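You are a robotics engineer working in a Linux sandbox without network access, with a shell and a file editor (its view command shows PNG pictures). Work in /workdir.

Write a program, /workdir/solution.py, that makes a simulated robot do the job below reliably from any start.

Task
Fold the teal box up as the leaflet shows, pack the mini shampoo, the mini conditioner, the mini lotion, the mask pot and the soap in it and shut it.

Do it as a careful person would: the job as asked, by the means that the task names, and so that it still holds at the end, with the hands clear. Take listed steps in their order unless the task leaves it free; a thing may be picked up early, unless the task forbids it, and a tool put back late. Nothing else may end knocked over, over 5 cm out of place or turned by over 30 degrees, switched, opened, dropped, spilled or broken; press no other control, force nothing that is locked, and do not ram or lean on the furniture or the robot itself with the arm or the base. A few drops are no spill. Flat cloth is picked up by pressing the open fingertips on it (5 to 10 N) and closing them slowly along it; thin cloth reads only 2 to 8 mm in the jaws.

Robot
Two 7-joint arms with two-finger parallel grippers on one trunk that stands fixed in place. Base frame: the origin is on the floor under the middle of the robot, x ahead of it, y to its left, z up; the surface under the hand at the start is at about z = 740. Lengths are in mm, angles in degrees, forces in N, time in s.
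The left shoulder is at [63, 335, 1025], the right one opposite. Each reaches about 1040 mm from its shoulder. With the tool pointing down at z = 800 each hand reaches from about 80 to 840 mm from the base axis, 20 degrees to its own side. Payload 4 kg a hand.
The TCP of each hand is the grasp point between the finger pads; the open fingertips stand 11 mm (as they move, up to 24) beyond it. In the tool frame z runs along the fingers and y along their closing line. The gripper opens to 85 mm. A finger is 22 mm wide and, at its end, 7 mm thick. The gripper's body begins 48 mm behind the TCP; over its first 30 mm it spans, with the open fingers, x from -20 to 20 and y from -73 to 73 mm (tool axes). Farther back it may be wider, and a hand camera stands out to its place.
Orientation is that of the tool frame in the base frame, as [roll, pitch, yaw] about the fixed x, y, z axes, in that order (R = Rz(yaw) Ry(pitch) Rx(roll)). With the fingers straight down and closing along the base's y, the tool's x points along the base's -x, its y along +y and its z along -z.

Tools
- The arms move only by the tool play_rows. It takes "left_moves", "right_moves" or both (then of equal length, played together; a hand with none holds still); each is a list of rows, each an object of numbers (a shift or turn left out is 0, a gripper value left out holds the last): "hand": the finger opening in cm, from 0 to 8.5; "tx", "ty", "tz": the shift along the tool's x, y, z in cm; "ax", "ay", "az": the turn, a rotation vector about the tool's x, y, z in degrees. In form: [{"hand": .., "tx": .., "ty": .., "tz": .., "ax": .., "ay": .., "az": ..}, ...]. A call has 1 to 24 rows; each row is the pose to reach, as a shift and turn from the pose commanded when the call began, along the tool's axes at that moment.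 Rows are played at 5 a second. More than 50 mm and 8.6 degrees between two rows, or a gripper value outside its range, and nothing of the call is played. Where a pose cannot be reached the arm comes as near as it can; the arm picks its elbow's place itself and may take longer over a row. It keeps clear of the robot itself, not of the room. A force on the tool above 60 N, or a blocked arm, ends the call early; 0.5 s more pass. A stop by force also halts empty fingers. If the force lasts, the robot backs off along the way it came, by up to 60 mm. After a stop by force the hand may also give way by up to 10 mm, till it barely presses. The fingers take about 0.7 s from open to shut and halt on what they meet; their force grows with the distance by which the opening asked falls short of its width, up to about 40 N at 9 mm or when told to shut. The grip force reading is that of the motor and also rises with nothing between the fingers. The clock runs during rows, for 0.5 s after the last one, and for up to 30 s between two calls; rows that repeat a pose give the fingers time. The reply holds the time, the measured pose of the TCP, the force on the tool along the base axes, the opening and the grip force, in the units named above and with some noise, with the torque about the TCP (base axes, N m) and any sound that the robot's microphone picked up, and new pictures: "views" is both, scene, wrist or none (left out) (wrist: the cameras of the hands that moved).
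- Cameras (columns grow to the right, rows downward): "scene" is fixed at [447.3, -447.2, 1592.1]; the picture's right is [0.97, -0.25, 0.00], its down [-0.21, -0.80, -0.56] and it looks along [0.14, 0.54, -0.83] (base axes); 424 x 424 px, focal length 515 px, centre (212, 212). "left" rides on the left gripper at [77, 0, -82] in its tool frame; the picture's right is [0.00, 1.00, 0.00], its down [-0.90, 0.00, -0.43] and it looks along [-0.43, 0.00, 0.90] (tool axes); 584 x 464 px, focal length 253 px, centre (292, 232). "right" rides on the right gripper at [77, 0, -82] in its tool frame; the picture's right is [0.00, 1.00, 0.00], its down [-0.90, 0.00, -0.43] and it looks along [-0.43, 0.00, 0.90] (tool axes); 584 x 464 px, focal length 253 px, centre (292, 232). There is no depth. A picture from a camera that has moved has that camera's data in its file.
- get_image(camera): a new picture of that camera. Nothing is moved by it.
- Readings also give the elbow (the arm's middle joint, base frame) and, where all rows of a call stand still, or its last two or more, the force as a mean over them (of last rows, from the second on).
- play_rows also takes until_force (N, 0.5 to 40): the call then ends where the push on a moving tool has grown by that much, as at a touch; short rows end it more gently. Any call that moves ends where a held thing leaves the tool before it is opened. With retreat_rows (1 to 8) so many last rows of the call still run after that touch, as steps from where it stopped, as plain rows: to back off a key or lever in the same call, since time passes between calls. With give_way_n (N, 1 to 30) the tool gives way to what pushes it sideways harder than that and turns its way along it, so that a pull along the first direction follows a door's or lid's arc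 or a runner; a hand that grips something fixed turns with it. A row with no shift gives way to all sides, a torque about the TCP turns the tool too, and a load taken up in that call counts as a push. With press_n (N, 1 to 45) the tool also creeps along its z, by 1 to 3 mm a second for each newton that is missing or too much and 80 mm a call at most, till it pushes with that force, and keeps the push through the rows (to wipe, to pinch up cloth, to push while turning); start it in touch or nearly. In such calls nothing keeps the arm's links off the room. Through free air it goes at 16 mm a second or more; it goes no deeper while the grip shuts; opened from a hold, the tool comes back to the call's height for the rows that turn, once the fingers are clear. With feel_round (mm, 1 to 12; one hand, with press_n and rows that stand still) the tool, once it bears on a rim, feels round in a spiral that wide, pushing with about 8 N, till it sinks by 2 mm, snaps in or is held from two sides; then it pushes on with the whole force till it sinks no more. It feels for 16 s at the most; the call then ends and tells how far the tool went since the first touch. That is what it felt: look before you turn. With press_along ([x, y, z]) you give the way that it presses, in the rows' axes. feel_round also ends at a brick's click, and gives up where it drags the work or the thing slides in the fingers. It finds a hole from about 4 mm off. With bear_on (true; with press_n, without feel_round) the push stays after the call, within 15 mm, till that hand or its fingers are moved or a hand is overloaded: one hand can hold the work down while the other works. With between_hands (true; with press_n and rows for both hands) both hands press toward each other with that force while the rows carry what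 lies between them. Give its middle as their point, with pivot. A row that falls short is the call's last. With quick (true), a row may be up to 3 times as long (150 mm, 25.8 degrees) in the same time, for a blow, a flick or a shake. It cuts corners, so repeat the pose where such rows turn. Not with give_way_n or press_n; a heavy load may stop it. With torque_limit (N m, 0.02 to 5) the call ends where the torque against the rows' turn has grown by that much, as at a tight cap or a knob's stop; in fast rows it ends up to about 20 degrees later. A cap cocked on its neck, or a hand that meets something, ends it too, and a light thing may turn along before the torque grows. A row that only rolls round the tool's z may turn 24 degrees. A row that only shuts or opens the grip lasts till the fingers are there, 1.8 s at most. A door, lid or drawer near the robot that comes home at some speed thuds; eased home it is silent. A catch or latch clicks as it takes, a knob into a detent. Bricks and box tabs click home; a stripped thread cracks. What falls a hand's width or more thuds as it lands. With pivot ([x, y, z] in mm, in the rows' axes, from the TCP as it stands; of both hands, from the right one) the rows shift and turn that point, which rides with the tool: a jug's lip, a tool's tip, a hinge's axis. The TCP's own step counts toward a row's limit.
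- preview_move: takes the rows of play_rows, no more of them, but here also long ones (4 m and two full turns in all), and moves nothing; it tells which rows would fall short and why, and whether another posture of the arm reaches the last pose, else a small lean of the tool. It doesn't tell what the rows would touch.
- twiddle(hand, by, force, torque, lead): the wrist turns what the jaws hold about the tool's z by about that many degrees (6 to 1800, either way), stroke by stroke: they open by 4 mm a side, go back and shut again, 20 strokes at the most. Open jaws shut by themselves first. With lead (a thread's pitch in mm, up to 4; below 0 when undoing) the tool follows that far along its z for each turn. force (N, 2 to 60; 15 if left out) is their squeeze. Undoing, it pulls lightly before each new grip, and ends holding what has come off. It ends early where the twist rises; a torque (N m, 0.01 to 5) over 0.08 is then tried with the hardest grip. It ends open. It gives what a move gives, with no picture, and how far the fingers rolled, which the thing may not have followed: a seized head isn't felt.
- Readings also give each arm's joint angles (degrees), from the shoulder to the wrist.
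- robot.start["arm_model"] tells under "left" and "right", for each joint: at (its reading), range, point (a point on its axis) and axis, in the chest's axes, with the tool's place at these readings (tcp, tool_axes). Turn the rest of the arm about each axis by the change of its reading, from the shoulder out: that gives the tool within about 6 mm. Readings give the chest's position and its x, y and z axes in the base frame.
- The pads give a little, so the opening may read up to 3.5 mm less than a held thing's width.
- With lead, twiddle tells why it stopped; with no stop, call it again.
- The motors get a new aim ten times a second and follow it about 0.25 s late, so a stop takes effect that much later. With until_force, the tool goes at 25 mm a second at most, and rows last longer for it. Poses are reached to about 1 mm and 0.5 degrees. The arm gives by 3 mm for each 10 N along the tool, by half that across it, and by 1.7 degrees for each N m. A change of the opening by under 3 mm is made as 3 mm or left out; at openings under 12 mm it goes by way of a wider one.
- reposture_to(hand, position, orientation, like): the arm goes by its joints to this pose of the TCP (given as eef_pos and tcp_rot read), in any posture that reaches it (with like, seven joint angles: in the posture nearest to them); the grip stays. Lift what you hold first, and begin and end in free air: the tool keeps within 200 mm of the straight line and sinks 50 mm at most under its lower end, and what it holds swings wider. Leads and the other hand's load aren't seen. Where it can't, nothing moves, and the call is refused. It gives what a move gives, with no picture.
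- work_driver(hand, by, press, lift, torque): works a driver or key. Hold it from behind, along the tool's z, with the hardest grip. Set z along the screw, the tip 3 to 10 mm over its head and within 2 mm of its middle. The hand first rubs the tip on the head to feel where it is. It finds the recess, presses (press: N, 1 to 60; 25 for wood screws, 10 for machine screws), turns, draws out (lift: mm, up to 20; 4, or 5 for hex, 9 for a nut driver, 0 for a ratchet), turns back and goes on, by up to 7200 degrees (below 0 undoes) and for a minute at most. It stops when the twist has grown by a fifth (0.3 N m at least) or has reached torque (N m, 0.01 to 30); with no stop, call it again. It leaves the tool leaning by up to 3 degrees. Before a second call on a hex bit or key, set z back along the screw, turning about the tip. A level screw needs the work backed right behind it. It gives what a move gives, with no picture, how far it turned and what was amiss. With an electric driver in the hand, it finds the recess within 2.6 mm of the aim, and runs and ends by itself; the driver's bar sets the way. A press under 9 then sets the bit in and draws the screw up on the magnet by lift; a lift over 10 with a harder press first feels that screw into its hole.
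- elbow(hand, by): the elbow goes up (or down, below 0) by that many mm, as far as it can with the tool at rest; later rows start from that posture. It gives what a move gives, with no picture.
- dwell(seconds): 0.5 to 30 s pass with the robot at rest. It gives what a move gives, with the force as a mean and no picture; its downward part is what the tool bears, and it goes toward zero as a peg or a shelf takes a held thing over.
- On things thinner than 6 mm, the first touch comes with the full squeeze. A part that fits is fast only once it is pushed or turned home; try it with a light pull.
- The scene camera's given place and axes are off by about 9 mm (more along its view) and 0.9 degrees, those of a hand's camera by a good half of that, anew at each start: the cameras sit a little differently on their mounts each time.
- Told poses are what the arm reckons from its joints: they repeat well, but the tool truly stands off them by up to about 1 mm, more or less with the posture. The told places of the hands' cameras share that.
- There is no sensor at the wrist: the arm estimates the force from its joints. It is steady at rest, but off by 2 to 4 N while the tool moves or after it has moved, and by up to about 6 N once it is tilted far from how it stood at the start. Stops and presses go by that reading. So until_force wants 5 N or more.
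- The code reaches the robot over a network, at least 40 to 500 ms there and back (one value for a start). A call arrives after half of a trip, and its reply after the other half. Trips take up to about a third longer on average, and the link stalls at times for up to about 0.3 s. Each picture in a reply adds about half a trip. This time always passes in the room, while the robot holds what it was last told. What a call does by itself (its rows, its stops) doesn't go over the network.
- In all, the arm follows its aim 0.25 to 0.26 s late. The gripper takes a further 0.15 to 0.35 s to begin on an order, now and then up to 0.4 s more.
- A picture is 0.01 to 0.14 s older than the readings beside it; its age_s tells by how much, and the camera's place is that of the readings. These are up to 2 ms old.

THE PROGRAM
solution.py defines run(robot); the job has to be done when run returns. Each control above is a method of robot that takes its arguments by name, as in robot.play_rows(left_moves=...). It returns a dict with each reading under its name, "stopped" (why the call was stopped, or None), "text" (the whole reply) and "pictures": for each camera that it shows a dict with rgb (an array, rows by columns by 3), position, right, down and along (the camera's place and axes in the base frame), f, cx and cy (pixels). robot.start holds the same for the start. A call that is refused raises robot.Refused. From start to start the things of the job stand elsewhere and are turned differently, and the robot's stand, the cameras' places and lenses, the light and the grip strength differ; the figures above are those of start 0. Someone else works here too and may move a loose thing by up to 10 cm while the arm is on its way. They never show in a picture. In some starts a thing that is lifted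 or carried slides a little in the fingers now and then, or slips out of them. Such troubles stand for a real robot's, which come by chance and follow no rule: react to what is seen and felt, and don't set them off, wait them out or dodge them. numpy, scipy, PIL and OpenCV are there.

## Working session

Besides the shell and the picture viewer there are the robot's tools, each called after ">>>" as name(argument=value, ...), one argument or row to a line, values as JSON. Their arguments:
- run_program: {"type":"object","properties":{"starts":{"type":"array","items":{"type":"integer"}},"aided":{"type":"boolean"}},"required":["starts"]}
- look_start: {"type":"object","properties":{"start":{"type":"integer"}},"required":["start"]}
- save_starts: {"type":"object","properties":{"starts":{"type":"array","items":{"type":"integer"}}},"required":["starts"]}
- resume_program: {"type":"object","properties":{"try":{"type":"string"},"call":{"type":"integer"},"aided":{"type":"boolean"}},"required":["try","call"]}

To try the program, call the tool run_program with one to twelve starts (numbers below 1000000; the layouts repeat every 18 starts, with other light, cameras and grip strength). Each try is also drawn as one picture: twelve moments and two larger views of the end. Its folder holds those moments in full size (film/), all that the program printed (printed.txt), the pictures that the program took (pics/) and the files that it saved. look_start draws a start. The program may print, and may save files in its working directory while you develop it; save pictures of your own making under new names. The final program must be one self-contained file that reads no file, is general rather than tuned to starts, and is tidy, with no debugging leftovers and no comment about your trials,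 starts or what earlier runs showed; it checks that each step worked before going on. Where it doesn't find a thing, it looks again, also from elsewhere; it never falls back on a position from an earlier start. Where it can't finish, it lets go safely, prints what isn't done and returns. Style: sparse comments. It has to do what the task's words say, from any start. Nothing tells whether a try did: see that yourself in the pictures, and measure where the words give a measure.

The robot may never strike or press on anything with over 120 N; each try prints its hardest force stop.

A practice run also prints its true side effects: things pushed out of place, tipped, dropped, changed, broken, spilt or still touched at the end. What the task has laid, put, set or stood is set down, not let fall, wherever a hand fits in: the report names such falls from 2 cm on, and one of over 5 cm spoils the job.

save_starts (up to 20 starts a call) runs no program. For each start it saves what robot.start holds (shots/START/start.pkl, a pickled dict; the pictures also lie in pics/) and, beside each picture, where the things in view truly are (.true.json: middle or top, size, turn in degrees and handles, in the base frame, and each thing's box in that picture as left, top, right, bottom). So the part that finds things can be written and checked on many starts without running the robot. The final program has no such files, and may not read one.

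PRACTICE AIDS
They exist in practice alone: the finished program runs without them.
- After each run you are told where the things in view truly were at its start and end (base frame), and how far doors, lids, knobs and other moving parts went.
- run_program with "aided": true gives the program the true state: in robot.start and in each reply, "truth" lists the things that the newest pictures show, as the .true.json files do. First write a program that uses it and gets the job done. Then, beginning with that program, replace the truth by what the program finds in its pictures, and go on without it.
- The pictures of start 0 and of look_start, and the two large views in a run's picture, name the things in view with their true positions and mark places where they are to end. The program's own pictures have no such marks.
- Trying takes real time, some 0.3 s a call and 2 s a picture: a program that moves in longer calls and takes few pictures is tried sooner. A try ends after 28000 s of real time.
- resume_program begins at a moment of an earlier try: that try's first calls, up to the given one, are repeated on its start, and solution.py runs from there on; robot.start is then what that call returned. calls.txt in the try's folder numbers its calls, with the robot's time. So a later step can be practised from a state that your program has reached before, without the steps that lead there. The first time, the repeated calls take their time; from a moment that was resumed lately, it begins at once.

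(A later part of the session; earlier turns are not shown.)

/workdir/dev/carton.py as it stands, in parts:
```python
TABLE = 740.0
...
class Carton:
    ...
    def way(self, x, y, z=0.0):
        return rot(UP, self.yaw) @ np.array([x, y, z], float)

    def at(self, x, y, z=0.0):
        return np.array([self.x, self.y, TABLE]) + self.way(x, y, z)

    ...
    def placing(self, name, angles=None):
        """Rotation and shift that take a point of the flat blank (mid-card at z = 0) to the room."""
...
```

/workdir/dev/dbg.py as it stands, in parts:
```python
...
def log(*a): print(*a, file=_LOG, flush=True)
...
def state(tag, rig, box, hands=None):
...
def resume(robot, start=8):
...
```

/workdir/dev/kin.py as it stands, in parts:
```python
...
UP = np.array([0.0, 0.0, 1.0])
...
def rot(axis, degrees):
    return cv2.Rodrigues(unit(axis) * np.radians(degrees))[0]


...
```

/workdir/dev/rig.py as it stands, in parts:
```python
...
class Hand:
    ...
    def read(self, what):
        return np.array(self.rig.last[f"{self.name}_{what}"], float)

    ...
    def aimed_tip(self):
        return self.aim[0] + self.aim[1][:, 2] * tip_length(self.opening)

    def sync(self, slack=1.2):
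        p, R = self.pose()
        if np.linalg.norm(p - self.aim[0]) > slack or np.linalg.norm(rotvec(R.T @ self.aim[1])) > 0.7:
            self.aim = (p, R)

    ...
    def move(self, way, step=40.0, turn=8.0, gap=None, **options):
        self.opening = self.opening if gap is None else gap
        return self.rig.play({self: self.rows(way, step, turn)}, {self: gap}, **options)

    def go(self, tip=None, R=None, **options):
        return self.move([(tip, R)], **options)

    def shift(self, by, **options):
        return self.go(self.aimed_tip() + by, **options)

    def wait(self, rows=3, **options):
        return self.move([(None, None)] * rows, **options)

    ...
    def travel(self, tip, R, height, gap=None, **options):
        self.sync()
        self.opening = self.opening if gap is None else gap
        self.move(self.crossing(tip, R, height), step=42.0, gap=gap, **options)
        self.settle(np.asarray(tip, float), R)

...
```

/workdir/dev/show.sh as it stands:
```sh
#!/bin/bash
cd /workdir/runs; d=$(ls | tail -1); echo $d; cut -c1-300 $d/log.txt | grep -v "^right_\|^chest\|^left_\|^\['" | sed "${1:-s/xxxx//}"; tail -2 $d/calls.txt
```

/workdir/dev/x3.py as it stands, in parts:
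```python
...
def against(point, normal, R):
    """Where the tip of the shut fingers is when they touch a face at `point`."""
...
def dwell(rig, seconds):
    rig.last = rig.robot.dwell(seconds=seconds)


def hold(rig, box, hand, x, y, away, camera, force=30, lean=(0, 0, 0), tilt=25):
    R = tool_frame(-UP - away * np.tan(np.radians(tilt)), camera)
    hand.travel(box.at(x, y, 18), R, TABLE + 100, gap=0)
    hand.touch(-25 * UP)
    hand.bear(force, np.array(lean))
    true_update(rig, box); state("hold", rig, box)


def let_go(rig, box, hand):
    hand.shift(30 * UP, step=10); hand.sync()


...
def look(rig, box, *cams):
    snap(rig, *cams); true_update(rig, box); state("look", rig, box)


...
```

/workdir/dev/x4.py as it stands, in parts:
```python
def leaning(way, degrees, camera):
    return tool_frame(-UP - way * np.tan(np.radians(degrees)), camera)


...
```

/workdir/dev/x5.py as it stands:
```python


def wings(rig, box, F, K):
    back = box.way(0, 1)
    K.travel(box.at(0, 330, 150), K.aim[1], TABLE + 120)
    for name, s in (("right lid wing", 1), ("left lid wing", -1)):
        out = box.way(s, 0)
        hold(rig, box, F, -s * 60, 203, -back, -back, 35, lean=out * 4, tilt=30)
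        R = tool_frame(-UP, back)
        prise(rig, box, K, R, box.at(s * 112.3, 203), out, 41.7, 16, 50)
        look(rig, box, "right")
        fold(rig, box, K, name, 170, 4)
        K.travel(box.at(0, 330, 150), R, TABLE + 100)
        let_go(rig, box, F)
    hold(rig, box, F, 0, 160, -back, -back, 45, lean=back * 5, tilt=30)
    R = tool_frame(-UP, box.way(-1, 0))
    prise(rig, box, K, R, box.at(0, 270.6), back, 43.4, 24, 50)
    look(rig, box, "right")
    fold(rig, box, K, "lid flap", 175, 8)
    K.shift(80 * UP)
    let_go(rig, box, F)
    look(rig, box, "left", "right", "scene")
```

>>> resume_program(
  try="026_start8",
  call=198,
  aided=true,
)

```text
start 8: the program ran to its end; ended at 451 s after 72 calls; force stops 0; side effects: none; picture: runs/027_start8/film.png
truly, at the start (base frame, mm): teal box middle [466.0, 74.0, 741.0], turned 177.0 degrees; mini shampoo middle [488.0, 313.0, 750.0], turned 100.0 degrees; teal box inside top [466.0, 72.0, 743.0], turned 177.0 degrees; mini conditioner middle [642.0, 406.0, 750.0], turned 118.0 degrees; mini lotion middle [642.0, -330.0, 750.0], turned 2.0 degrees; mask pot middle [451.0, 391.0, 751.0], turned 144.0 degrees; soap middle [347.0, -370.0, 750.0], turned -76.0 degrees; teal box left lid wing middle [587.0, -135.0, 741.0], turned to 0.0 degrees (shut 90.0, open 0.0); teal box lid middle [456.0, -125.0, 741.0], turned to 0.0 degrees (shut 90.0, open 0.0); teal box lid flap middle [451.0, -218.0, 741.0], turned to 0.0 degrees (shut 90.0, open 0.0); teal box inner wall middle [474.0, 233.0, 741.0], turned to -0.0 degrees (shut 90.0, open 0.0); teal box back wall middle [461.0, -29.0, 741.0], turned to -0.0 degrees (shut 90.0, open 0.0); teal box left back ear middle [603.0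, -35.0, 741.0], turned to 0.0 degrees (shut 90.0, open 0.0); teal box wall top middle [473.0, 205.0, 741.0], turned to -0.0 degrees (shut 90.0, open 0.0); teal box front wall middle [471.0, 176.0, 741.0], turned to -0.0 degrees (shut 90.0, open 0.0); teal box right front ear middle [329.0, 183.0, 741.0], turned to -0.0 degrees (shut 90.0, open 0.0)
truly, at the end (base frame, mm): teal box middle [451.0, 77.0, 742.0], turned 177.0 degrees; mini shampoo middle [488.0, 313.0, 750.0], turned 100.0 degrees; teal box inside top [451.0, 75.0, 743.0], turned 177.0 degrees; mini conditioner middle [642.0, 406.0, 750.0], turned 118.0 degrees; mini lotion middle [642.0, -330.0, 750.0], turned 2.0 degrees; mask pot middle [451.0, 391.0, 751.0], turned 144.0 degrees; soap middle [347.0, -370.0, 750.0], turned -76.0 degrees; teal box back wall middle [446.0, -25.0, 742.0], turned to -0.0 degrees (shut 90.0, open 0.0); teal box lid middle [442.0, -122.0, 741.0], turned to 0.0 degrees (shut 90.0, open 0.0); teal box right back ear middle [358.0, 2.0, 767.0], turned to 77.6 degrees (shut 90.0, open 0.0); teal box lid flap middle [439.0, -189.0, 762.0], turned to 102.8 degrees (shut 90.0, open 0.0); teal box left back ear middle [536.0, -6.0, 767.0], turned to 78.8 degrees (shut 90.0, open 0.0); teal box right lid wing middle [333.0, -120.0, 761.0], turned to 99.3 degrees (shut 90.0, open 0.0); teal box left lid wing middle [551.0, -130.0, 761.0], turned to 97.8 degrees (shut 90.0, open 0.0); teal box right side middle [334.0, 82.0, 767.0], turned to 89.1 degrees (shut 90.0, open 0.0); teal box left side middle [567.0, 72.0, 767.0], turned to 89.1 degrees (shut 90.0, open 0.0)
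truly, parts that move: teal box left lid wing turns from 90 (shut) to 0 (open) degrees: 0 at the start, 0 to 168.3 on the way, 97.8 at the end; teal box lid turns from 90 (shut) to 0 (open) degrees: 0 at the start, 0 to 0.2 on the way, 0 at the end; teal box lid flap turns from 90 (shut) to 0 (open) degrees: 0 at the start, 0 to 172 on the way, 102.8 at the end; teal box inner wall turns from 90 (shut) to 0 (open) degrees: -0 at the start, -0 to 107.8 on the way, 90.1 at the end; teal box back wall turns from 90 (shut) to 0 (open) degrees: -0 at the start, -0.2 to 0.2 on the way, -0 at the end; teal box left back ear turns from 90 (shut) to 0 (open) degrees: 0 at the start, 0 to 78.9 on the way, 78.8 at the end; teal box wall top turns from 90 (shut) to 0 (open) degrees: -0 at the start, -0 to 90.3 on the way, 89.1 at the end; teal box front wall turns from 90 (shut) to 0 (open) degrees: -0 at the start, -0 to 90.5 on the way, 89.4 at the end
```

```bash
/workdir/dev/show.sh 's/\(fw\|iw\|wt\|lfe\|rfe\|ls\|rs\|lbe\|rbe\)=[0-9]* //g'
```

```text
027_start8
resume           t=323 box=[458.0, 70.0, 741.0],178.0,0 |l [ 48.3 -13.1  29.9] F[-1.1 -0.6 -1. ] |r [ -2.5 146.1 119.9] F[-1.3 -0.6  1.3]
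hold             t=340 box=[460.0, 69.0, 742.0],178.0,0 |l [-58.3 203.5   7.6] F[ 0.2 -1.5 33.5] |r [  2.2 329.  151.4] F[-1.   0.8  0.9]
pressed          t=346 box=[459.0, 69.0, 742.0],178.0,0 |l [-58.7 203.6   7.7] F[-1.4 -0.2 33.2] |r [160.6 204.9   0.6] F[14.7 -1.6  2.8]
prised           t=350 box=[459.0, 68.0, 742.0],178.0,0 rlw=54 |l [-59.5 203.6   7.7] F[-1.3 -0.2 34.2] |r [142.  206.   34.8] F[10.9  3.5  8.7]
free             t=351 box=[459.0, 68.0, 742.0],178.0,0 rlw=24 |l [-60.5 202.6   7.7] F[-1.  -0.3 34.2] |r [168.2 202.9  31.8] F[-2.5  0.9  0.6]
look             t=351 box=[459.0, 68.0, 742.0],178.0,0 rlw=24 |l [-60.5 202.6   7.7] F[-1.  -0.3 34.2] |r [168.2 202.9  31.8] F[-2.5  0.9  0.6]
folded 170       t=357 box=[459.0, 68.0, 742.0],178.0,0 rlw=170 |l [-60.5 202.6   7.7] F[-0.9 -0.3 34.6] |r [ 87.1 199.2   7.8] F[2.9 0.1 4.1]
dwelt            t=362 box=[459.0, 68.0, 742.0],178.0,0 rlw=171 |l [-60.5 202.6   7.7] F[-0.9 -0.3 34.4] |r [ 86.9 199.2   7.6] F[2.5 0.1 3.8]
free             t=365 box=[459.0, 68.0, 742.0],178.0,0 rlw=99 |l [-60.5 202.6   7.7] F[-0.8 -0.3 34.2] |r [143.2 199.1  24.1] F[-2.5  1.5 -0.6]
hold             t=375 box=[453.0, 73.0, 742.0],178.0,0 rlw=99 |l [ 53.5 208.3   7.8] F[ 5.5 -2.4 33.7] |r [ -6.2 334.7 149. ] F[ 0.3 -0.4  0. ]
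pressed          t=382 box=[453.0, 73.0, 742.0],178.0,0 llw=2 rlw=99 |l [ 53.5 208.4   7.8] F[ 5.7 -2.6 34.3] |r [-159.   203.1    1.2] F[-14.2  -1.4  -0.4]
prised           t=386 box=[453.0, 73.0, 742.0],178.0,0 llw=59 rlw=99 |l [ 53.6 208.4   7.8] F[ 5.6 -2.4 34.1] |r [-138.5  203.3   36.6] F[-9.2  0.5  4.3]
free             t=387 box=[453.0, 73.0, 742.0],178.0,0 llw=27 rlw=99 |l [ 53.6 208.4   7.8] F[ 5.6 -2.5 34.2] |r [-166.8  203.6   30.9] F[ 0.9  0.6 -0.2]
look             t=387 box=[453.0, 73.0, 742.0],178.0,0 llw=27 rlw=99 |l [ 53.6 208.4   7.8] F[ 5.6 -2.5 34.2] |r [-166.8  203.6   30.9] F[ 0.9  0.6 -0.2]
folded 170       t=392 box=[453.0, 73.0, 742.0],178.0,0 llw=167 rlw=99 |l [ 53.5 208.4   7.8] F[ 5.5 -2.4 33.9] |r [-87.7 198.8   9.3] F[-5.1  1.2  4.7]
dwelt            t=397 box=[453.0, 73.0, 742.0],178.0,0 llw=168 rlw=99 |l [ 53.5 208.5   7.8] F[ 5.6 -2.4 34.1] |r [-87.  198.8   8.7] F[-4.8  1.   4.3]
free             t=401 box=[453.0, 73.0, 742.0],178.0,0 llw=98 rlw=99 |l [ 53.5 208.5   7.8] F[ 5.7 -2.7 34.2] |r [-143.4  198.6   24.7] F[-0.2 -0.3  0.1]
hold             t=413 box=[454.0, 75.0, 741.0],178.0,0 llw=98 rlw=99 |l [  1.1 162.9   7.6] F[ 3.2 -7.3 44.5] |r [  1.  332.8 149.9] F[-1.7  0.2 -0.4]
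pressed          t=422 box=[454.0, 75.0, 742.0],178.0,0 llw=98 rlw=99 |l [  1.  162.9   7.6] F[ 3.1 -7.6 44.7] |r [ -0.2 317.7   0.4] F[-1.9 21.8  2.2]
prised           t=425 box=[454.0, 75.0, 742.0],178.0,0 llw=98 lf=74 rlw=99 |l [  1.  162.9   7.6] F[ 2.8 -7.2 44. ] |r [ -0.5 287.5  40.6] F[ 1.4 10.9 16.2]
free             t=426 box=[454.0, 75.0, 742.0],178.0,0 llw=98 lf=34 rlw=99 |l [  1.  162.9   7.6] F[ 3.1 -7.4 44.8] |r [ -0.5 317.8  34.1] F[-0.4 -0.4 -0.9]
look             t=426 box=[454.0, 75.0, 742.0],178.0,0 llw=98 lf=34 rlw=99 |l [  1.  162.9   7.6] F[ 3.1 -7.4 44.8] |r [ -0.5 317.8  34.1] F[-0.4 -0.4 -0.9]
folded 175       t=436 box=[454.0, 75.0, 742.0],178.0,0 llw=98 lf=172 rlw=99 |l [  1.  163.    7.6] F[ 2.8 -7.2 44.2] |r [ -0.9 241.8   7.4] F[-0.5  6.2  5.8]
dwelt            t=445 box=[454.0, 75.0, 742.0],178.0,0 llw=98 lf=172 rlw=99 |l [  0.9 163.    7.6] F[ 2.7 -7.2 44.5] |r [ -0.9 241.6   7.4] F[-0.6  6.   6. ]
free             t=448 box=[454.0, 75.0, 742.0],178.0,0 llw=98 lf=103 rlw=99 |l [  0.9 163.1   7.6] F[ 2.7 -7.  44.9] |r [  0.8 298.5  26.9] F[-1.2 -1.6 -0.2]
look             t=451 box=[451.0, 77.0, 742.0],177.0,0 llw=98 lf=103 rlw=99 |l [  1.5 161.4   9.2] F[-0.3  0.2 -2.4] |r [ -8.4 301.5 106. ] F[-1.  -0.7 -0.3]
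269 450.9 s get_image
270 451.0 s get_image
```

```bash
cd /workdir/dev; cat >> x5.py <<'EOF'


def back_wall(rig, box, F, K):
    back = box.way(0, 1)
    hold(rig, box, F, 0, 0, -back, -back, 35, tilt=30)
    R = leaning(back, 15, back)
    corner = lambda y, z: against(box.at(0, y, z), back, R)
    K.travel(corner(284, 7), R, TABLE + 90, gap=0)
    K.wait(4, press_n=9, press_along=list(R.T @ -back)); state("pressed", rig, box, [K])
    p = K.aimed_tip()
    for t in (3, 6, 10, 15, 20, 25, 30, 35, 40, 45):
        r = 195 - t * t / 250
        a = np.radians(t)
        K.go(p + back * (r * np.cos(a) - 195 - 6 * np.sin(a)) + UP * (r * np.sin(a) - 6 * (1 - np.cos(a)) - 5 * np.sin(a)), step=6); state("lift %d" % t, rig, box, [K])
    K.shift(back * 60, step=10); K.sync(); dwell(rig, 1); state("free", rig, box)
    look(rig, box, "left", "right", "scene")
EOF
cat > r.py <<'EOF'


def run(robot):
    rig, box = resume(robot)
    F, K = rig.left, rig.right
    back_wall(rig, box, F, K)
EOF
./mk.sh kin.py rig.py carton.py dbg.py x3.py x4.py x5.py r.py
```

```text
(no output)
```

>>> resume_program(
  try="027_start8",
  call=270,
  aided=true,
)

```text
start 8: the program ran to its end; ended at 480 s after 25 calls; force stops 0; side effects: gift pack is still touched; picture: runs/028_start8/film.png
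truly, at the start (base frame, mm): teal box middle [466.0, 74.0, 741.0], turned 177.0 degrees; mini shampoo middle [488.0, 313.0, 750.0], turned 100.0 degrees; teal box inside top [466.0, 72.0, 743.0], turned 177.0 degrees; mini conditioner middle [642.0, 406.0, 750.0], turned 118.0 degrees; mini lotion middle [642.0, -330.0, 750.0], turned 2.0 degrees; mask pot middle [451.0, 391.0, 751.0], turned 144.0 degrees; soap middle [347.0, -370.0, 750.0], turned -76.0 degrees; teal box left lid wing middle [587.0, -135.0, 741.0], turned to 0.0 degrees (shut 90.0, open 0.0); teal box lid middle [456.0, -125.0, 741.0], turned to 0.0 degrees (shut 90.0, open 0.0); teal box lid flap middle [451.0, -218.0, 741.0], turned to 0.0 degrees (shut 90.0, open 0.0); teal box inner wall middle [474.0, 233.0, 741.0], turned to -0.0 degrees (shut 90.0, open 0.0); teal box back wall middle [461.0, -29.0, 741.0], turned to -0.0 degrees (shut 90.0, open 0.0); teal box left back ear middle [603.0, -35.0, 741.0], turned to 0.0 degrees (shut 90.0, open 0.0); teal box wall top middle [473.0, 205.0, 741.0], turned to -0.0 degrees (shut 90.0, open 0.0); teal box front wall middle [471.0, 176.0, 741.0], turned to -0.0 degrees (shut 90.0, open 0.0); teal box right front ear middle [329.0, 183.0, 741.0], turned to -0.0 degrees (shut 90.0, open 0.0)
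truly, at the end (base frame, mm): teal box middle [451.0, 77.0, 741.0], turned 177.0 degrees; mini shampoo middle [488.0, 313.0, 750.0], turned 100.0 degrees; teal box inside top [451.0, 75.0, 743.0], turned 177.0 degrees; mini conditioner middle [642.0, 406.0, 750.0], turned 118.0 degrees; mask pot middle [451.0, 391.0, 751.0], turned 144.0 degrees; soap middle [347.0, -370.0, 750.0], turned -76.0 degrees; teal box front wall middle [454.0, 154.0, 767.0], turned to 89.4 degrees (shut 90.0, open 0.0); teal box wall top middle [454.0, 150.0, 793.0], turned to 88.9 degrees (shut 90.0, open 0.0); teal box left side middle [568.0, 72.0, 767.0], turned to 89.1 degrees (shut 90.0, open 0.0); teal box back wall middle [446.0, -25.0, 741.0], turned to 0.1 degrees (shut 90.0, open 0.0); teal box right side middle [334.0, 82.0, 767.0], turned to 89.1 degrees (shut 90.0, open 0.0); teal box left back ear middle [536.0, -6.0, 767.0], turned to 78.8 degrees (shut 90.0, open 0.0); teal box right back ear middle [358.0, 2.0, 767.0], turned to 77.6 degrees (shut 90.0, open 0.0); teal box lid flap middle [439.0, -189.0, 762.0], turned to 102.8 degrees (shut 90.0, open 0.0); teal box lid middle [442.0, -122.0, 742.0], turned to -0.1 degrees (shut 90.0, open 0.0); teal box right lid wing middle [333.0, -120.0, 761.0], turned to 99.3 degrees (shut 90.0, open 0.0)
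truly, parts that move: teal box left lid wing turns from 90 (shut) to 0 (open) degrees: 0 at the start, 0 to 168.3 on the way, 97.8 at the end; teal box lid turns from 90 (shut) to 0 (open) degrees: 0 at the start, -0.1 to 0.2 on the way, -0.1 at the end; teal box lid flap turns from 90 (shut) to 0 (open) degrees: 0 at the start, 0 to 172 on the way, 102.8 at the end; teal box inner wall turns from 90 (shut) to 0 (open) degrees: -0 at the start, -0 to 90.1 on the way, 90.1 at the end; teal box back wall turns from 90 (shut) to 0 (open) degrees: -0 at the start, -0.2 to 0.1 on the way, 0.1 at the end; teal box left back ear turns from 90 (shut) to 0 (open) degrees: 0 at the start, 0 to 78.9 on the way, 78.8 at the end; teal box wall top turns from 90 (shut) to 0 (open) degrees: -0 at the start, -0 to 89.1 on the way, 88.9 at the end; teal box front wall turns from 90 (shut) to 0 (open) degrees: -0 at the start, -0 to 89.4 on the way, 89.4 at the end
```

```bash
/workdir/dev/show.sh 's/\(fw\|iw\|wt\|lfe\|rfe\|ls\|rs\|llw\|rlw\)=[0-9]* //g'
```

```text
028_start8
resume           t=452 box=[451.0, 77.0, 742.0],177.0,0 lbe=79 lf=103 rbe=78 |l [  1.6 161.7   9.4] F[-0.2  0.3 -2.4] |r [ -8.5 301.5 106.1] F[-1.  -0.7 -0.4]
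hold             t=459 box=[451.0, 77.0, 741.0],177.0,0 lbe=79 lf=103 rbe=78 |l [-1.   0.2  8. ] F[ 0.7 -0.7 31.5] |r [ -8.3 301.2 106.3] F[-0.9 -0.5  0.4]
pressed          t=464 box=[451.0, 77.0, 741.0],177.0,0 lbe=79 lf=103 rbe=78 |r [  0.6 282.5   3. ] F[-0.2  2.5  4.1]
lift 3           t=465 box=[451.0, 77.0, 741.0],177.0,0 lbe=79 lf=103 rbe=78 |r [  0.2 280.5  12. ] F[-1.1  0.1 -1.2]
lift 6           t=466 box=[451.0, 77.0, 741.0],177.0,0 lbe=79 lf=103 rbe=78 |r [  0.3 279.9  22.2] F[-1.   0.6 -0.8]
lift 10          t=467 box=[451.0, 77.0, 741.0],177.0,0 lbe=79 lf=103 rbe=78 |r [  0.3 277.5  35. ] F[-1.5  1.7 -0.7]
lift 15          t=468 box=[451.0, 77.0, 741.0],177.0,0 lbe=79 lf=103 rbe=78 |r [ -0.4 272.8  50.9] F[-1.2  0.4  0.9]
lift 20          t=470 box=[451.0, 77.0, 741.0],177.0,0 lbe=79 lf=103 rbe=78 |r [  0.2 266.4  66.6] F[-0.3  1.2 -0.5]
lift 25          t=471 box=[451.0, 77.0, 741.0],177.0,0 lbe=79 lf=103 rbe=78 |r [ -0.2 258.6  80.6] F[-1.   1.2 -1.1]
lift 30          t=472 box=[451.0, 77.0, 741.0],177.0,0 lbe=79 lf=103 rbe=78 |r [  1.  249.4  95.2] F[-1.6  1.2 -0.4]
lift 35          t=473 box=[451.0, 77.0, 741.0],177.0,0 lbe=79 lf=103 rbe=78 |r [  0.7 239.2 107.6] F[-0.7  1.4 -0.2]
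lift 40          t=474 box=[451.0, 77.0, 741.0],177.0,0 lbe=79 lf=103 rbe=78 |r [  0.2 228.  119. ] F[-1.4  1.6 -0.6]
lift 45          t=476 box=[451.0, 77.0, 741.0],177.0,0 lbe=79 lf=103 rbe=78 |r [ -0.1 214.7 129.2] F[-2.   0.9  0.3]
free             t=479 box=[451.0, 77.0, 741.0],177.0,0 lbe=79 lf=103 rbe=78 |l [-1.1  0.2  8. ] F[ 1.  -0.8 33.6] |r [  0.6 274.4 129.5] F[-0.6 -0.9  1.2]
look             t=479 box=[451.0, 77.0, 741.0],177.0,0 lbe=79 lf=103 rbe=78 |l [-1.1  0.2  8. ] F[ 1.  -0.8 33.6] |r [  0.6 274.4 129.5] F[-0.6 -0.9  1.2]
294 479.5 s get_image
295 479.6 s get_image
```

```bash
cd /workdir/dev; python3 - <<'EOF'
s=open('x5.py').read()
i=s.index('def back_wall(')
s=s[:i]+'''def lid_tip(box, R, bw, lid, d):
    name = "lid" if d > 0 else "back wall"
    Rp, t = box.placing(name, {"back wall": bw, "lid": lid})
    return against(Rp @ [0, 127.5 + d, -1.5] + t, -Rp[:, 2], R)


def back_wall(rig, box, F, K):
    back = box.way(0, 1)
    hold(rig, box, F, 0, -10, -back, -back, 35, tilt=32)
    R = leaning(-back, 12, box.way(-1, 0))
    p = box.at(0, 268, 13)
    K.travel(p - R[:, 2] * 45, R, TABLE + 90, gap=36)
    K.go(p, step=15)
    K.move([(p, None)] * 3, gap=0); state("gripped", rig, box, [K]); log(K.read("finger_gap"), K.read("grip_force"))
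    hinge = box.at(0, 76.5, 1.5)
    swung = lambda a: (hinge + rot(box.way(1, 0), a) @ (p - hinge), rot(box.way(1, 0), a) @ R)
    for a in (10, 20, 30, 40, 50):
        K.move([swung(a - 5), swung(a)]); state("lift %d" % a, rig, box)
    dwell(rig, 2)
    K.move([swung(a) for a in (45, 40, 35, 30, 26)]); state("back", rig, box)
    K.move([swung(26)] * 3, gap=36)
    K.shift(-K.aim[1][:, 2] * 60); state("free", rig, box)
    R = leaning(back, 45, back)
    edge = lambda bw, lid: box.placing("lid", {"back wall": bw, "lid": lid})[0] @ [0, 272, -1.5] + box.placing("lid", {"back wall": bw, "lid": lid})[1]
    side = lambda bw, lid: edge(bw, lid) + R[:, 2] * 25 + R[:, 0] * 11
    K.travel(side(24, 0) + back * 40, R, TABLE + 160, gap=0)
    for s in ((24, 0), (32, 3), (40, 8)):
        K.go(side(*s), step=10); state(str(s), rig, box)
    for s in ((47, 13, 120), (55, 18, 120), (62, 20, 105), (70, 16, 70), (80, 13, 30), (88, 10, 1), (90, 10, -12), (93, 10, -12)):
        K.go(lid_tip(box, R, *s), step=10); state(str(s), rig, box)
    dwell(rig, 5); state("dwelt", rig, box)
    K.shift(back * 50, step=10); state("off", rig, box)
    K.shift(back * 100, step=30); state("free", rig, box)
    let_go(rig, box, F)
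    F.shift(100 * UP - back * 100)
    look(rig, box, "left", "right", "scene")
'''
open('x5.py','w').write(s)
EOF
./mk.sh kin.py rig.py carton.py dbg.py x3.py x4.py x5.py r.py
```

```text
(no output)
```

>>> resume_program(
  try="027_start8",
  call=270,
  aided=true,
)

```text
start 8: the program ran to its end; ended at 507 s after 40 calls; force stops 0; side effects: gift pack flap is still touched; picture: runs/029_start8/film.png
truly, at the start (base frame, mm): teal box middle [466.0, 74.0, 741.0], turned 177.0 degrees; mini shampoo middle [488.0, 313.0, 750.0], turned 100.0 degrees; teal box inside top [466.0, 72.0, 743.0], turned 177.0 degrees; mini conditioner middle [642.0, 406.0, 750.0], turned 118.0 degrees; mini lotion middle [642.0, -330.0, 750.0], turned 2.0 degrees; mask pot middle [451.0, 391.0, 751.0], turned 144.0 degrees; soap middle [347.0, -370.0, 750.0], turned -76.0 degrees; teal box left lid wing middle [587.0, -135.0, 741.0], turned to 0.0 degrees (shut 90.0, open 0.0); teal box lid middle [456.0, -125.0, 741.0], turned to 0.0 degrees (shut 90.0, open 0.0); teal box lid flap middle [451.0, -218.0, 741.0], turned to 0.0 degrees (shut 90.0, open 0.0); teal box inner wall middle [474.0, 233.0, 741.0], turned to -0.0 degrees (shut 90.0, open 0.0); teal box back wall middle [461.0, -29.0, 741.0], turned to -0.0 degrees (shut 90.0, open 0.0); teal box left back ear middle [603.0, -35.0, 741.0], turned to 0.0 degrees (shut 90.0, open 0.0); teal box wall top middle [473.0, 205.0, 741.0], turned to -0.0 degrees (shut 90.0, open 0.0); teal box front wall middle [471.0, 176.0, 741.0], turned to -0.0 degrees (shut 90.0, open 0.0); teal box right front ear middle [329.0, 183.0, 741.0], turned to -0.0 degrees (shut 90.0, open 0.0)
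truly, at the end (base frame, mm): teal box middle [451.0, 77.0, 746.0], turned 178.0 degrees; mini shampoo middle [488.0, 313.0, 750.0], turned 100.0 degrees; teal box inside top [451.0, 75.0, 748.0], turned 178.0 degrees; mini conditioner middle [642.0, 406.0, 750.0], turned 118.0 degrees; mini lotion middle [642.0, -330.0, 750.0], turned 2.0 degrees; mask pot middle [451.0, 391.0, 751.0], turned 144.0 degrees; soap middle [347.0, -370.0, 750.0], turned -76.0 degrees; teal box lid flap middle [440.0, -196.0, 773.0], turned to 77.5 degrees (shut 90.0, open 0.0); teal box lid middle [443.0, -122.0, 747.0], turned to 4.3 degrees (shut 90.0, open 0.0); teal box wall top middle [453.0, 147.0, 802.0], turned to 83.7 degrees (shut 90.0, open 0.0); teal box front wall middle [454.0, 152.0, 777.0], turned to 89.5 degrees (shut 90.0, open 0.0); teal box inner wall middle [453.0, 145.0, 777.0], turned to 95.4 degrees (shut 90.0, open 0.0); teal box right lid wing middle [334.0, -119.0, 766.0], turned to 99.3 degrees (shut 90.0, open 0.0); teal box left lid wing middle [552.0, -128.0, 766.0], turned to 97.8 degrees (shut 90.0, open 0.0); teal box back wall middle [447.0, -25.0, 742.0], turned to 3.3 degrees (shut 90.0, open 0.0); teal box right back ear middle [358.0, 0.0, 768.0], turned to 77.9 degrees (shut 90.0, open 0.0)
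truly, parts that move: teal box left lid wing turns from 90 (shut) to 0 (open) degrees: 0 at the start, 0 to 97.8 on the way, 97.8 at the end; teal box lid turns from 90 (shut) to 0 (open) degrees: 0 at the start, 0 to 34.5 on the way, 4.3 at the end; teal box lid flap turns from 90 (shut) to 0 (open) degrees: 0 at the start, 0 to 126.1 on the way, 77.5 at the end; teal box inner wall turns from 90 (shut) to 0 (open) degrees: -0 at the start, -0 to 95.4 on the way, 95.4 at the end; teal box back wall turns from 90 (shut) to 0 (open) degrees: -0 at the start, -0 to 32.4 on the way, 3.3 at the end; teal box left back ear turns from 90 (shut) to 0 (open) degrees: 0 at the start, 0 to 79.2 on the way, 79 at the end; teal box wall top turns from 90 (shut) to 0 (open) degrees: -0 at the start, -0 to 88.9 on the way, 83.7 at the end; teal box front wall turns from 90 (shut) to 0 (open) degrees: -0 at the start, -0 to 89.5 on the way, 89.5 at the end
```

```bash
/workdir/dev/show.sh 's/\(fw\|iw\|wt\|lfe\|rfe\|ls\|rs\|llw\|rlw\)=[0-9]* //g'
```

```text
029_start8
resume           t=452 box=[451.0, 77.0, 742.0],177.0,0 lbe=79 lf=103 rbe=78 |l [  1.6 161.7   9.4] F[-0.2  0.3 -2.4] |r [ -8.5 301.5 106.1] F[-1.  -0.7 -0.4]
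hold             t=459 box=[451.0, 77.0, 741.0],177.0,0 lbe=79 lf=103 rbe=78 |l [-0.1 -8.7  8.3] F[ 3.6 -0.6 33.9] |r [ -8.1 301.5 106.3] F[-1.2 -0.7  0.4]
gripped          t=463 box=[451.0, 77.0, 741.0],177.0,0 lf=102 |r [  0.5 268.5  13. ] F[-0.4 -0.4  0.4]
3.2 16.0
lift 10          t=464 box=[451.0, 77.0, 741.0],177.0,0 bw=6 l=5 lf=100 |l [-0.1 -8.7  8.2] F[ 3.6 -0.1 33.3] |r [  0.4 263.4  46.4] F[-0.3  0.5 -1.8]
lift 20          t=465 box=[451.0, 77.0, 741.0],177.0,0 bw=13 l=10 lf=99 |l [-0.1 -8.7  8.2] F[ 3.7 -0.1 33.6] |r [  0.6 252.3  77.8] F[-2.2 -0.8 -4.1]
lift 30          t=466 box=[451.0, 77.0, 741.0],177.0,0 bw=17 l=18 lf=96 |l [-0.1 -8.6  8.3] F[ 3.7 -0.4 33.6] |r [  0.7 235.2 107. ] F[-1.  -1.3 -5.6]
lift 40          t=467 box=[451.0, 77.0, 741.0],177.0,0 bw=19 l=29 lf=93 |l [-0.1 -8.6  8.3] F[ 3.9 -0.3 33.9] |r [  1.1 212.6 130.7] F[-2.1 -4.4 -9.2]
lift 50          t=469 box=[451.0, 77.0, 742.0],177.0,1 bw=23 l=34 lf=92 |l [ 0.  -8.4  9. ] F[ 3.7 -0.2 35. ] |r [  1.1 188.4 151.9] F[ -1.3  -3.6 -10.5]
back             t=473 box=[451.0, 76.0, 741.0],177.0,0 bw=16 l=14 lf=98 |l [-0.  -8.4  8.3] F[ 3.4 -0.1 33.5] |r [  0.5 243.1  95.7] F[-0.7 -2.3 -1.6]
free             t=476 box=[451.0, 76.0, 741.0],177.0,0 bw=8 lbe=79 l=11 lf=98 rbe=78 |l [-0.  -8.4  8.3] F[ 3.1  0.2 32.8] |r [  1.1 206.4 143.4] F[-1.1  0.6 -1.2]
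(24, 0)          t=482 box=[451.0, 77.0, 741.0],178.0,0 bw=1 lbe=79 l=12 lf=126 |l [-0.3 -9.1  8.2] F[ 2.2 -1.2 35.1] |r [ -0.7 247.6  54.4] F[-3.1  4.3  2.9]
(32, 3)          t=483 box=[451.0, 77.0, 741.0],178.0,0 bw=6 lbe=79 l=12 lf=119 |l [-0.4 -9.1  8.3] F[ 2.4 -1.2 34.8] |r [ -0.2 229.9  84.6] F[-2.2  1.6  0.9]
(40, 8)          t=485 box=[451.0, 77.0, 741.0],178.0,0 bw=7 lbe=79 l=12 lf=103 rbe=78 |l [-0.4 -9.1  8.3] F[ 2.3 -1.1 35. ] |r [ -0.8 203.5 114.8] F[-1.9  1.7  0.9]
(47, 13, 120)    t=486 box=[451.0, 77.0, 741.0],178.0,0 bw=7 lbe=79 l=12 lf=103 rbe=78 |l [-0.4 -9.   8.3] F[ 2.4 -1.2 34.7] |r [ -0.5 179.7 132. ] F[-2.3  1.9  1.1]
(55, 18, 120)    t=487 box=[451.0, 77.0, 741.0],178.0,0 bw=7 lbe=79 l=12 lf=103 rbe=78 |l [-0.4 -9.   8.3] F[ 2.1 -1.  34.6] |r [ -1.1 150.1 148.8] F[-2.2  1.6  0.7]
(62, 20, 105)    t=489 box=[451.0, 77.0, 741.0],178.0,0 bw=7 lbe=79 l=12 lf=103 rbe=78 |l [-0.4 -9.   8.3] F[ 2.3 -1.1 34.8] |r [ -0.5 124.1 141.3] F[-2.   1.5  1.9]
(70, 16, 70)     t=490 box=[451.0, 77.0, 741.0],178.0,0 bw=7 lbe=79 l=12 lf=103 rbe=78 |l [-0.4 -9.   8.3] F[ 2.2 -1.2 35.1] |r [ -1.  108.8 110.4] F[-1.7  1.4  2.8]
(80, 13, 30)     t=492 box=[451.0, 77.0, 741.0],178.0,0 bw=7 lbe=79 l=12 rbe=78 |l [-0.4 -9.   8.3] F[ 2.2 -1.3 35.3] |r [-0.3 93.2 72.6] F[-2.3  0.3  2.3]
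(88, 10, 1)      t=493 box=[451.0, 77.0, 741.0],178.0,0 bw=4 lbe=79 l=8 rbe=78 |l [-0.4 -9.   8.3] F[ 2.2 -1.2 35. ] |r [-1.2 87.9 45. ] F[-1.9  1.   2.4]
(90, 10, -12)    t=494 box=[451.0, 77.0, 741.0],178.0,0 bw=4 lbe=79 l=8 rbe=78 |l [-0.5 -9.   8.3] F[ 2.1 -1.1 34.9] |r [-0.8 86.5 32. ] F[-2.2  0.7  2.9]
(93, 10, -12)    t=495 box=[451.0, 77.0, 741.0],178.0,0 bw=4 lbe=79 l=8 rbe=78 |l [-0.5 -9.   8.3] F[ 2.2 -1.2 35.2] |r [-0.5 83.9 32. ] F[-2.8  1.6  1.9]
dwelt            t=500 box=[452.0, 77.0, 741.0],178.0,0 bw=4 lbe=79 l=8 rbe=78 |l [-0.6 -8.9  8.3] F[ 2.2 -1.2 35.1] |r [-0.7 84.2 32. ] F[-2.6  1.5  1.9]
off              t=502 box=[452.0, 77.0, 741.0],178.0,0 lbe=79 l=4 rbe=78 |l [-0.6 -8.9  8.3] F[ 2.1 -1.3 35.3] |r [ -0.8 134.1  32.6] F[-3.1 -1.4  1. ]
free             t=504 box=[452.0, 77.0, 741.0],178.0,0 l=4 lf=77 |l [-0.6 -8.9  8.3] F[ 2.1 -1.2 35.1] |r [ -0.5 234.   32.4] F[-1.8  0.6  1.4]
look             t=507 box=[451.0, 77.0, 746.0],178.0,4 bw=3 l=4 lf=78 rbe=78 |l [   0.3 -111.   122.6] F[ 2.7 -0.4 -2.1] |r [  3.2 233.9  32.1] F[-2.   1.1  1.5]
309 507.0 s get_image
310 507.2 s get_image
```

```bash
cd /workdir/runs/029_start8; grep -o "^[^t]*t=[0-9]*\|wt=[0-9]*\|iw=[0-9]*\|heard.*" log.txt | tr '\n' ' ' | cut -c1-1500
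```

```text
resume           t=452 hold             t=459 wt=89 gripped          t=463 wt=89 wt=89 wt=89 wt=89 wt=88 wt=85 back             t=473 wt=84 free             t=476 wt=84 (24, 0)          t=482 wt=84 (32, 3)          t=483 wt=84 (40, 8)          t=485 wt=84 (47, 13, 120)    t=486 wt=84 (55, 18, 120)    t=487 wt=84 (62, 20, 105)    t=489 wt=84 (70, 16, 70)     t=490 wt=84 (80, 13, 30)     t=492 wt=84 (88, 10, 1)      t=493 wt=84 (90, 10, -12)    t=494 wt=84 (93, 10, -12)    t=495 wt=84 wt=84 off              t=502 wt=84 free             t=504 wt=84 look             t=507 iw=95 wt=84 
```

View /workdir/runs/029_start8/film.png

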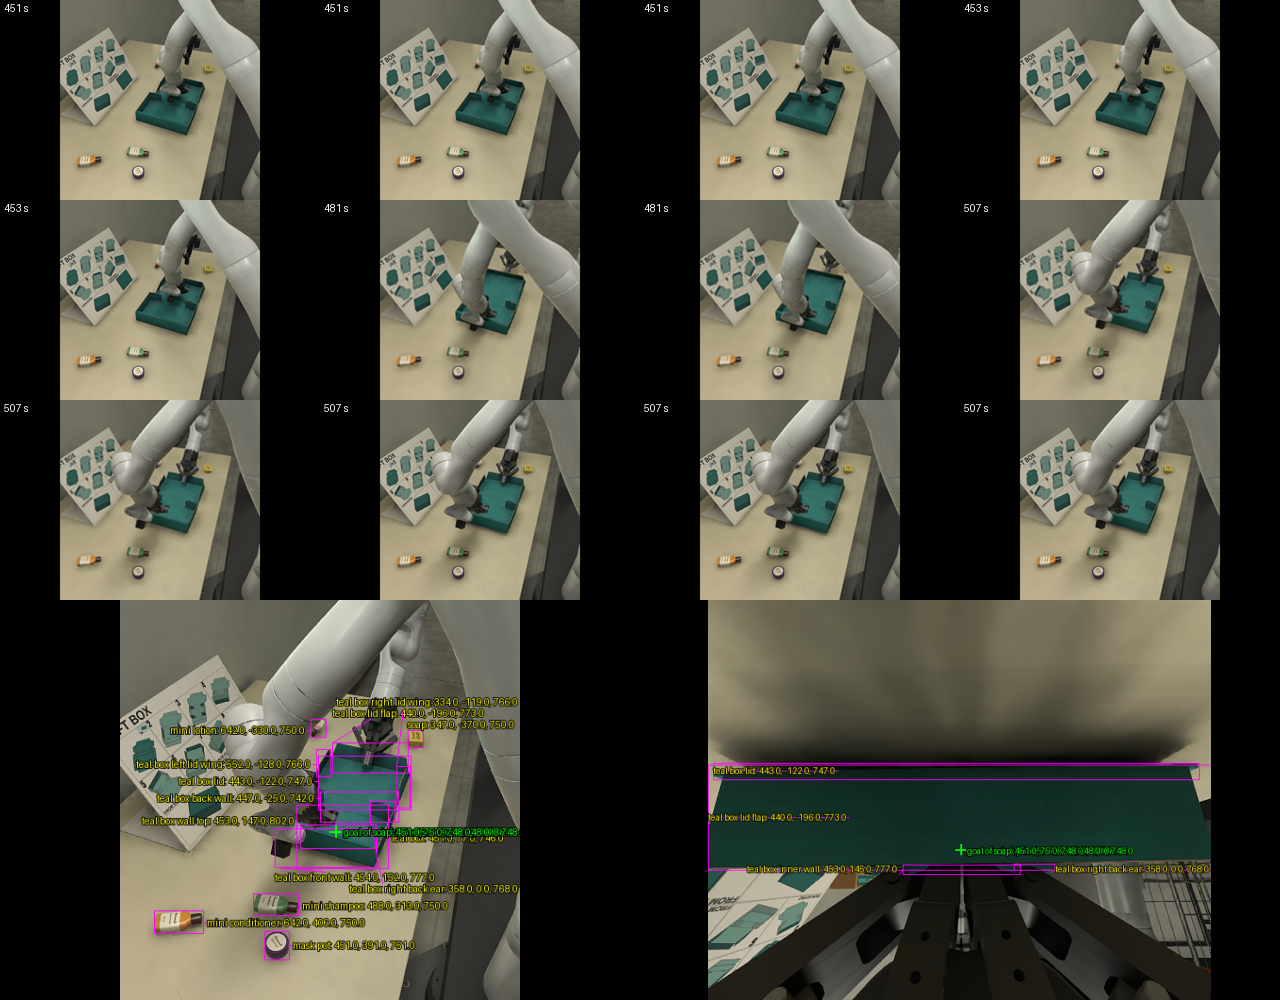

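```bash
cd /workdir/dev; python3 - <<'EOF'
s=open('x5.py').read()
i=s.index('def back_wall(')
s=s[:i]+'''def back_wall(rig, box, F, K):
    back = box.way(0, 1)
    s = -1
    hold(rig, box, F, -s * 45, 35, -back, -back, 40, tilt=32)
    R = leaning(back, 48, -back)
    p = box.at(s * 111, 176, 16)
    K.travel(p - R[:, 2] * 55, R, TABLE + 100, gap=30)
    K.go(p, step=15)
    K.move([(p, None)] * 3, gap=0); state("gripped", rig, box, [K]); log(K.read("finger_gap"), K.read("grip_force"))
    hinge = box.at(0, 76.5, 1.5)
    swung = lambda a: (hinge + rot(box.way(1, 0), a) @ (p - hinge), rot(box.way(1, 0), a) @ R)
    for a in (10, 20, 30, 40, 50, 60, 70, 80, 90):
        K.move([swung(a - 5), swung(a)]); state("lift %d" % a, rig, box)
    dwell(rig, 5); log(K.read("joint angles"))
    look(rig, box, "scene")
    K.move([swung(a) for a in (85, 80, 75, 70, 65, 60, 55)]); state("back", rig, box)
    K.move([swung(55)] * 3, gap=30)
    K.shift(-K.aim[1][:, 2] * 60); state("free", rig, box)
    K.shift(UP * 60); K.shift(back * 200)
    let_go(rig, box, F)
    F.shift(100 * UP - back * 50)
    look(rig, box, "left", "right", "scene")
'''
open('x5.py','w').write(s)
EOF
./mk.sh kin.py rig.py carton.py dbg.py x3.py x4.py x5.py r.py
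```

```text
(no output)
```

>>> resume_program(
  try="027_start8",
  call=270,
  aided=true,
)

```text
start 8: the program ran to its end; ended at 492 s after 32 calls; force stops 0; side effects: none; picture: runs/030_start8/film.png
truly, at the start (base frame, mm): teal box middle [466.0, 74.0, 741.0], turned 177.0 degrees; mini shampoo middle [488.0, 313.0, 750.0], turned 100.0 degrees; teal box inside top [466.0, 72.0, 743.0], turned 177.0 degrees; mini conditioner middle [642.0, 406.0, 750.0], turned 118.0 degrees; mini lotion middle [642.0, -330.0, 750.0], turned 2.0 degrees; mask pot middle [451.0, 391.0, 751.0], turned 144.0 degrees; soap middle [347.0, -370.0, 750.0], turned -76.0 degrees; teal box left lid wing middle [587.0, -135.0, 741.0], turned to 0.0 degrees (shut 90.0, open 0.0); teal box lid middle [456.0, -125.0, 741.0], turned to 0.0 degrees (shut 90.0, open 0.0); teal box lid flap middle [451.0, -218.0, 741.0], turned to 0.0 degrees (shut 90.0, open 0.0); teal box inner wall middle [474.0, 233.0, 741.0], turned to -0.0 degrees (shut 90.0, open 0.0); teal box back wall middle [461.0, -29.0, 741.0], turned to -0.0 degrees (shut 90.0, open 0.0); teal box left back ear middle [603.0, -35.0, 741.0], turned to 0.0 degrees (shut 90.0, open 0.0); teal box wall top middle [473.0, 205.0, 741.0], turned to -0.0 degrees (shut 90.0, open 0.0); teal box front wall middle [471.0, 176.0, 741.0], turned to -0.0 degrees (shut 90.0, open 0.0); teal box right front ear middle [329.0, 183.0, 741.0], turned to -0.0 degrees (shut 90.0, open 0.0)
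truly, at the end (base frame, mm): teal box middle [450.0, 78.0, 741.0], turned 177.0 degrees; mini shampoo middle [488.0, 313.0, 750.0], turned 100.0 degrees; teal box inside top [450.0, 76.0, 743.0], turned 177.0 degrees; mini conditioner middle [642.0, 406.0, 750.0], turned 118.0 degrees; mini lotion middle [642.0, -330.0, 750.0], turned 2.0 degrees; mask pot middle [451.0, 391.0, 751.0], turned 144.0 degrees; soap middle [347.0, -370.0, 750.0], turned -76.0 degrees; teal box wall top middle [454.0, 152.0, 793.0], turned to 78.7 degrees (shut 90.0, open 0.0); teal box inner wall middle [453.0, 148.0, 769.0], turned to 100.3 degrees (shut 90.0, open 0.0); teal box front wall middle [454.0, 155.0, 767.0], turned to 89.6 degrees (shut 90.0, open 0.0); teal box right side middle [333.0, 84.0, 767.0], turned to 88.6 degrees (shut 90.0, open 0.0); teal box right back ear middle [357.0, 7.0, 768.0], turned to 83.6 degrees (shut 90.0, open 0.0); teal box back wall middle [445.0, -19.0, 756.0], turned to 34.6 degrees (shut 90.0, open 0.0); teal box lid flap middle [438.0, -133.0, 875.0], turned to 102.8 degrees (shut 90.0, open 0.0); teal box left side middle [567.0, 72.0, 767.0], turned to 88.6 degrees (shut 90.0, open 0.0); teal box left back ear middle [534.0, -3.0, 768.0], turned to 83.6 degrees (shut 90.0, open 0.0)
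truly, parts that move: teal box left lid wing turns from 90 (shut) to 0 (open) degrees: 0 at the start, 0 to 97.8 on the way, 90.2 at the end; teal box lid turns from 90 (shut) to 0 (open) degrees: 0 at the start, -0.3 to 20.4 on the way, 4.9 at the end; teal box lid flap turns from 90 (shut) to 0 (open) degrees: 0 at the start, 0 to 102.8 on the way, 102.8 at the end; teal box inner wall turns from 90 (shut) to 0 (open) degrees: -0 at the start, -0 to 100.3 on the way, 100.3 at the end; teal box back wall turns from 90 (shut) to 0 (open) degrees: -0 at the start, -0 to 78.5 on the way, 34.6 at the end; teal box left back ear turns from 90 (shut) to 0 (open) degrees: 0 at the start, 0 to 88.6 on the way, 83.6 at the end; teal box wall top turns from 90 (shut) to 0 (open) degrees: -0 at the start, -0 to 88.9 on the way, 78.7 at the end; teal box front wall turns from 90 (shut) to 0 (open) degrees: -0 at the start, -0 to 89.6 on the way, 89.6 at the end
```

```bash
/workdir/dev/show.sh 's/\(fw\|iw\|lfe\|rfe\|ls\|rs\|rlw\)=[0-9]* //g'
```

```text
030_start8
resume           t=452 box=[451.0, 77.0, 742.0],177.0,0 lbe=79 llw=98 lf=103 rbe=78 |l [  1.6 161.7   9.4] F[-0.2  0.3 -2.4] |r [ -8.5 301.5 106.1] F[-1.  -0.6 -0.3]
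hold             t=459 box=[451.0, 77.0, 741.0],177.0,0 lbe=79 lf=103 rbe=78 wt=89 |l [44.4 36.3  8.1] F[ 2.2 -1.4 39. ] |r [ -8.1 301.5 106.4] F[-0.9 -0.2  0. ]
gripped          t=466 box=[451.0, 77.0, 741.0],177.0,0 bw=0 lbe=79 llw=90 lf=103 rbe=78 wt=89 |r [-112.7  175.5   16.5] F[-4.3  0.6  2.5]
3.2 15.4
lift 10          t=467 box=[451.0, 77.0, 741.0],177.0,0 bw=9 lbe=79 llw=90 l=1 lf=103 rbe=78 wt=89 |l [44.5 36.5  8.1] F[ 2.5 -1.  38.6] |r [-112.2  172.4   32. ] F[-5.7 -0.4 -2.3]
lift 20          t=468 box=[451.0, 76.0, 741.0],177.0,0 bw=17 lbe=79 llw=90 l=4 lf=103 rbe=78 wt=89 |l [44.8 36.7  8.2] F[ 1.4 -0.2 38.3] |r [-111.7  166.4   46.8] F[-4.1  1.6 -4.8]
lift 30          t=469 box=[450.0, 76.0, 741.0],177.0,0 bw=21 lbe=79 llw=90 l=13 lf=103 rbe=79 wt=84 |l [44.9 36.8  8.2] F[ 1.5  0.4 38. ] |r [-111.1  157.1   59.9] F[-5.3  3.6 -7.8]
lift 40          t=470 box=[450.0, 76.0, 742.0],177.0,0 bw=26 lbe=80 llw=90 l=20 lf=103 rbe=80 wt=80 |l [45.1 36.8  8.4] F[ 1.6  0.7 38.1] |r [-110.7  146.8   70.3] F[ -4.4   4.6 -13. ]
lift 50          t=471 box=[450.0, 76.0, 741.0],177.0,0 bw=44 lbe=85 llw=90 l=12 lf=103 rbe=85 wt=79 |l [45.2 36.9  8.4] F[ 1.7  0.8 37.9] |r [-110.5  129.9   86.1] F[-1.8  2.2 -4.3]
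lift 60          t=472 box=[450.0, 76.0, 741.0],177.0,0 bw=55 lbe=86 llw=90 l=11 lf=103 rbe=86 wt=79 |l [45.2 36.9  8.4] F[ 1.9  0.9 38.1] |r [-110.5  113.9   94.6] F[-3.2  1.1 -4.9]
lift 70          t=473 box=[450.0, 76.0, 741.0],177.0,0 bw=64 lbe=87 llw=90 l=11 rbe=87 wt=79 |l [45.2 36.9  8.4] F[ 1.6  0.8 37.7] |r [-110.6   98.    99.3] F[ 2.   2.4 -2.7]
lift 80          t=474 box=[450.0, 76.0, 741.0],177.0,0 bw=74 lbe=88 llw=90 l=11 rbe=88 wt=79 |l [45.2 36.9  8.4] F[ 1.8  0.8 37.8] |r [-110.9   80.5  101.2] F[ 0.5  3.5 -5. ]
lift 90          t=475 box=[450.0, 76.0, 741.0],177.0,0 bw=78 lbe=89 llw=90 l=10 rbe=89 wt=79 |l [45.1 36.8  8.4] F[ 1.7  0.5 38.1] |r [-110.9   74.   101.4] F[ 0.3  2.5 -5. ] right hand out of reach, approached as far as the arm can: row 1 (row 1: joint 6 at its end (1 is at the s
[ 45.   78.3  -7.   11.3  31.8 116.2  46.8]
look             t=481 box=[450.0, 76.0, 741.0],177.0,0 bw=78 lbe=89 llw=90 l=10 rbe=89 wt=79 |l [43.9 35.6  8.4] F[ 1.3  0.3 38.3] |r [-112.    72.9  101.5] F[-1.6  1.5 -5.2]
back             t=483 box=[450.0, 76.0, 741.0],177.0,0 bw=44 lbe=85 llw=90 l=9 lf=103 rbe=85 wt=79 |l [43.8 35.6  8.3] F[ 1.4 -0.4 38.9] |r [-112.1  130.5   86.2] F[-2.2 -1.9  0.6]
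free             t=487 box=[450.0, 76.0, 741.0],177.0,0 bw=35 lbe=84 llw=90 l=5 lf=103 rbe=84 wt=79 |l [43.8 35.6  8.3] F[ 1.2  0.3 38.1] |r [-111.2  130.2  146.4] F[-1.9  0.6 -0.9]
look             t=492 box=[450.0, 78.0, 741.0],177.0,0 bw=35 lbe=84 lf=103 rbe=84 wt=79 |l [ 45.8 -15.9 120.7] F[-0.1 -0.1 -2.5] |r [-111.8  338.2  182. ] F[-0.4 -0.   0.2]
301 492.1 s get_image
302 492.3 s get_image
```

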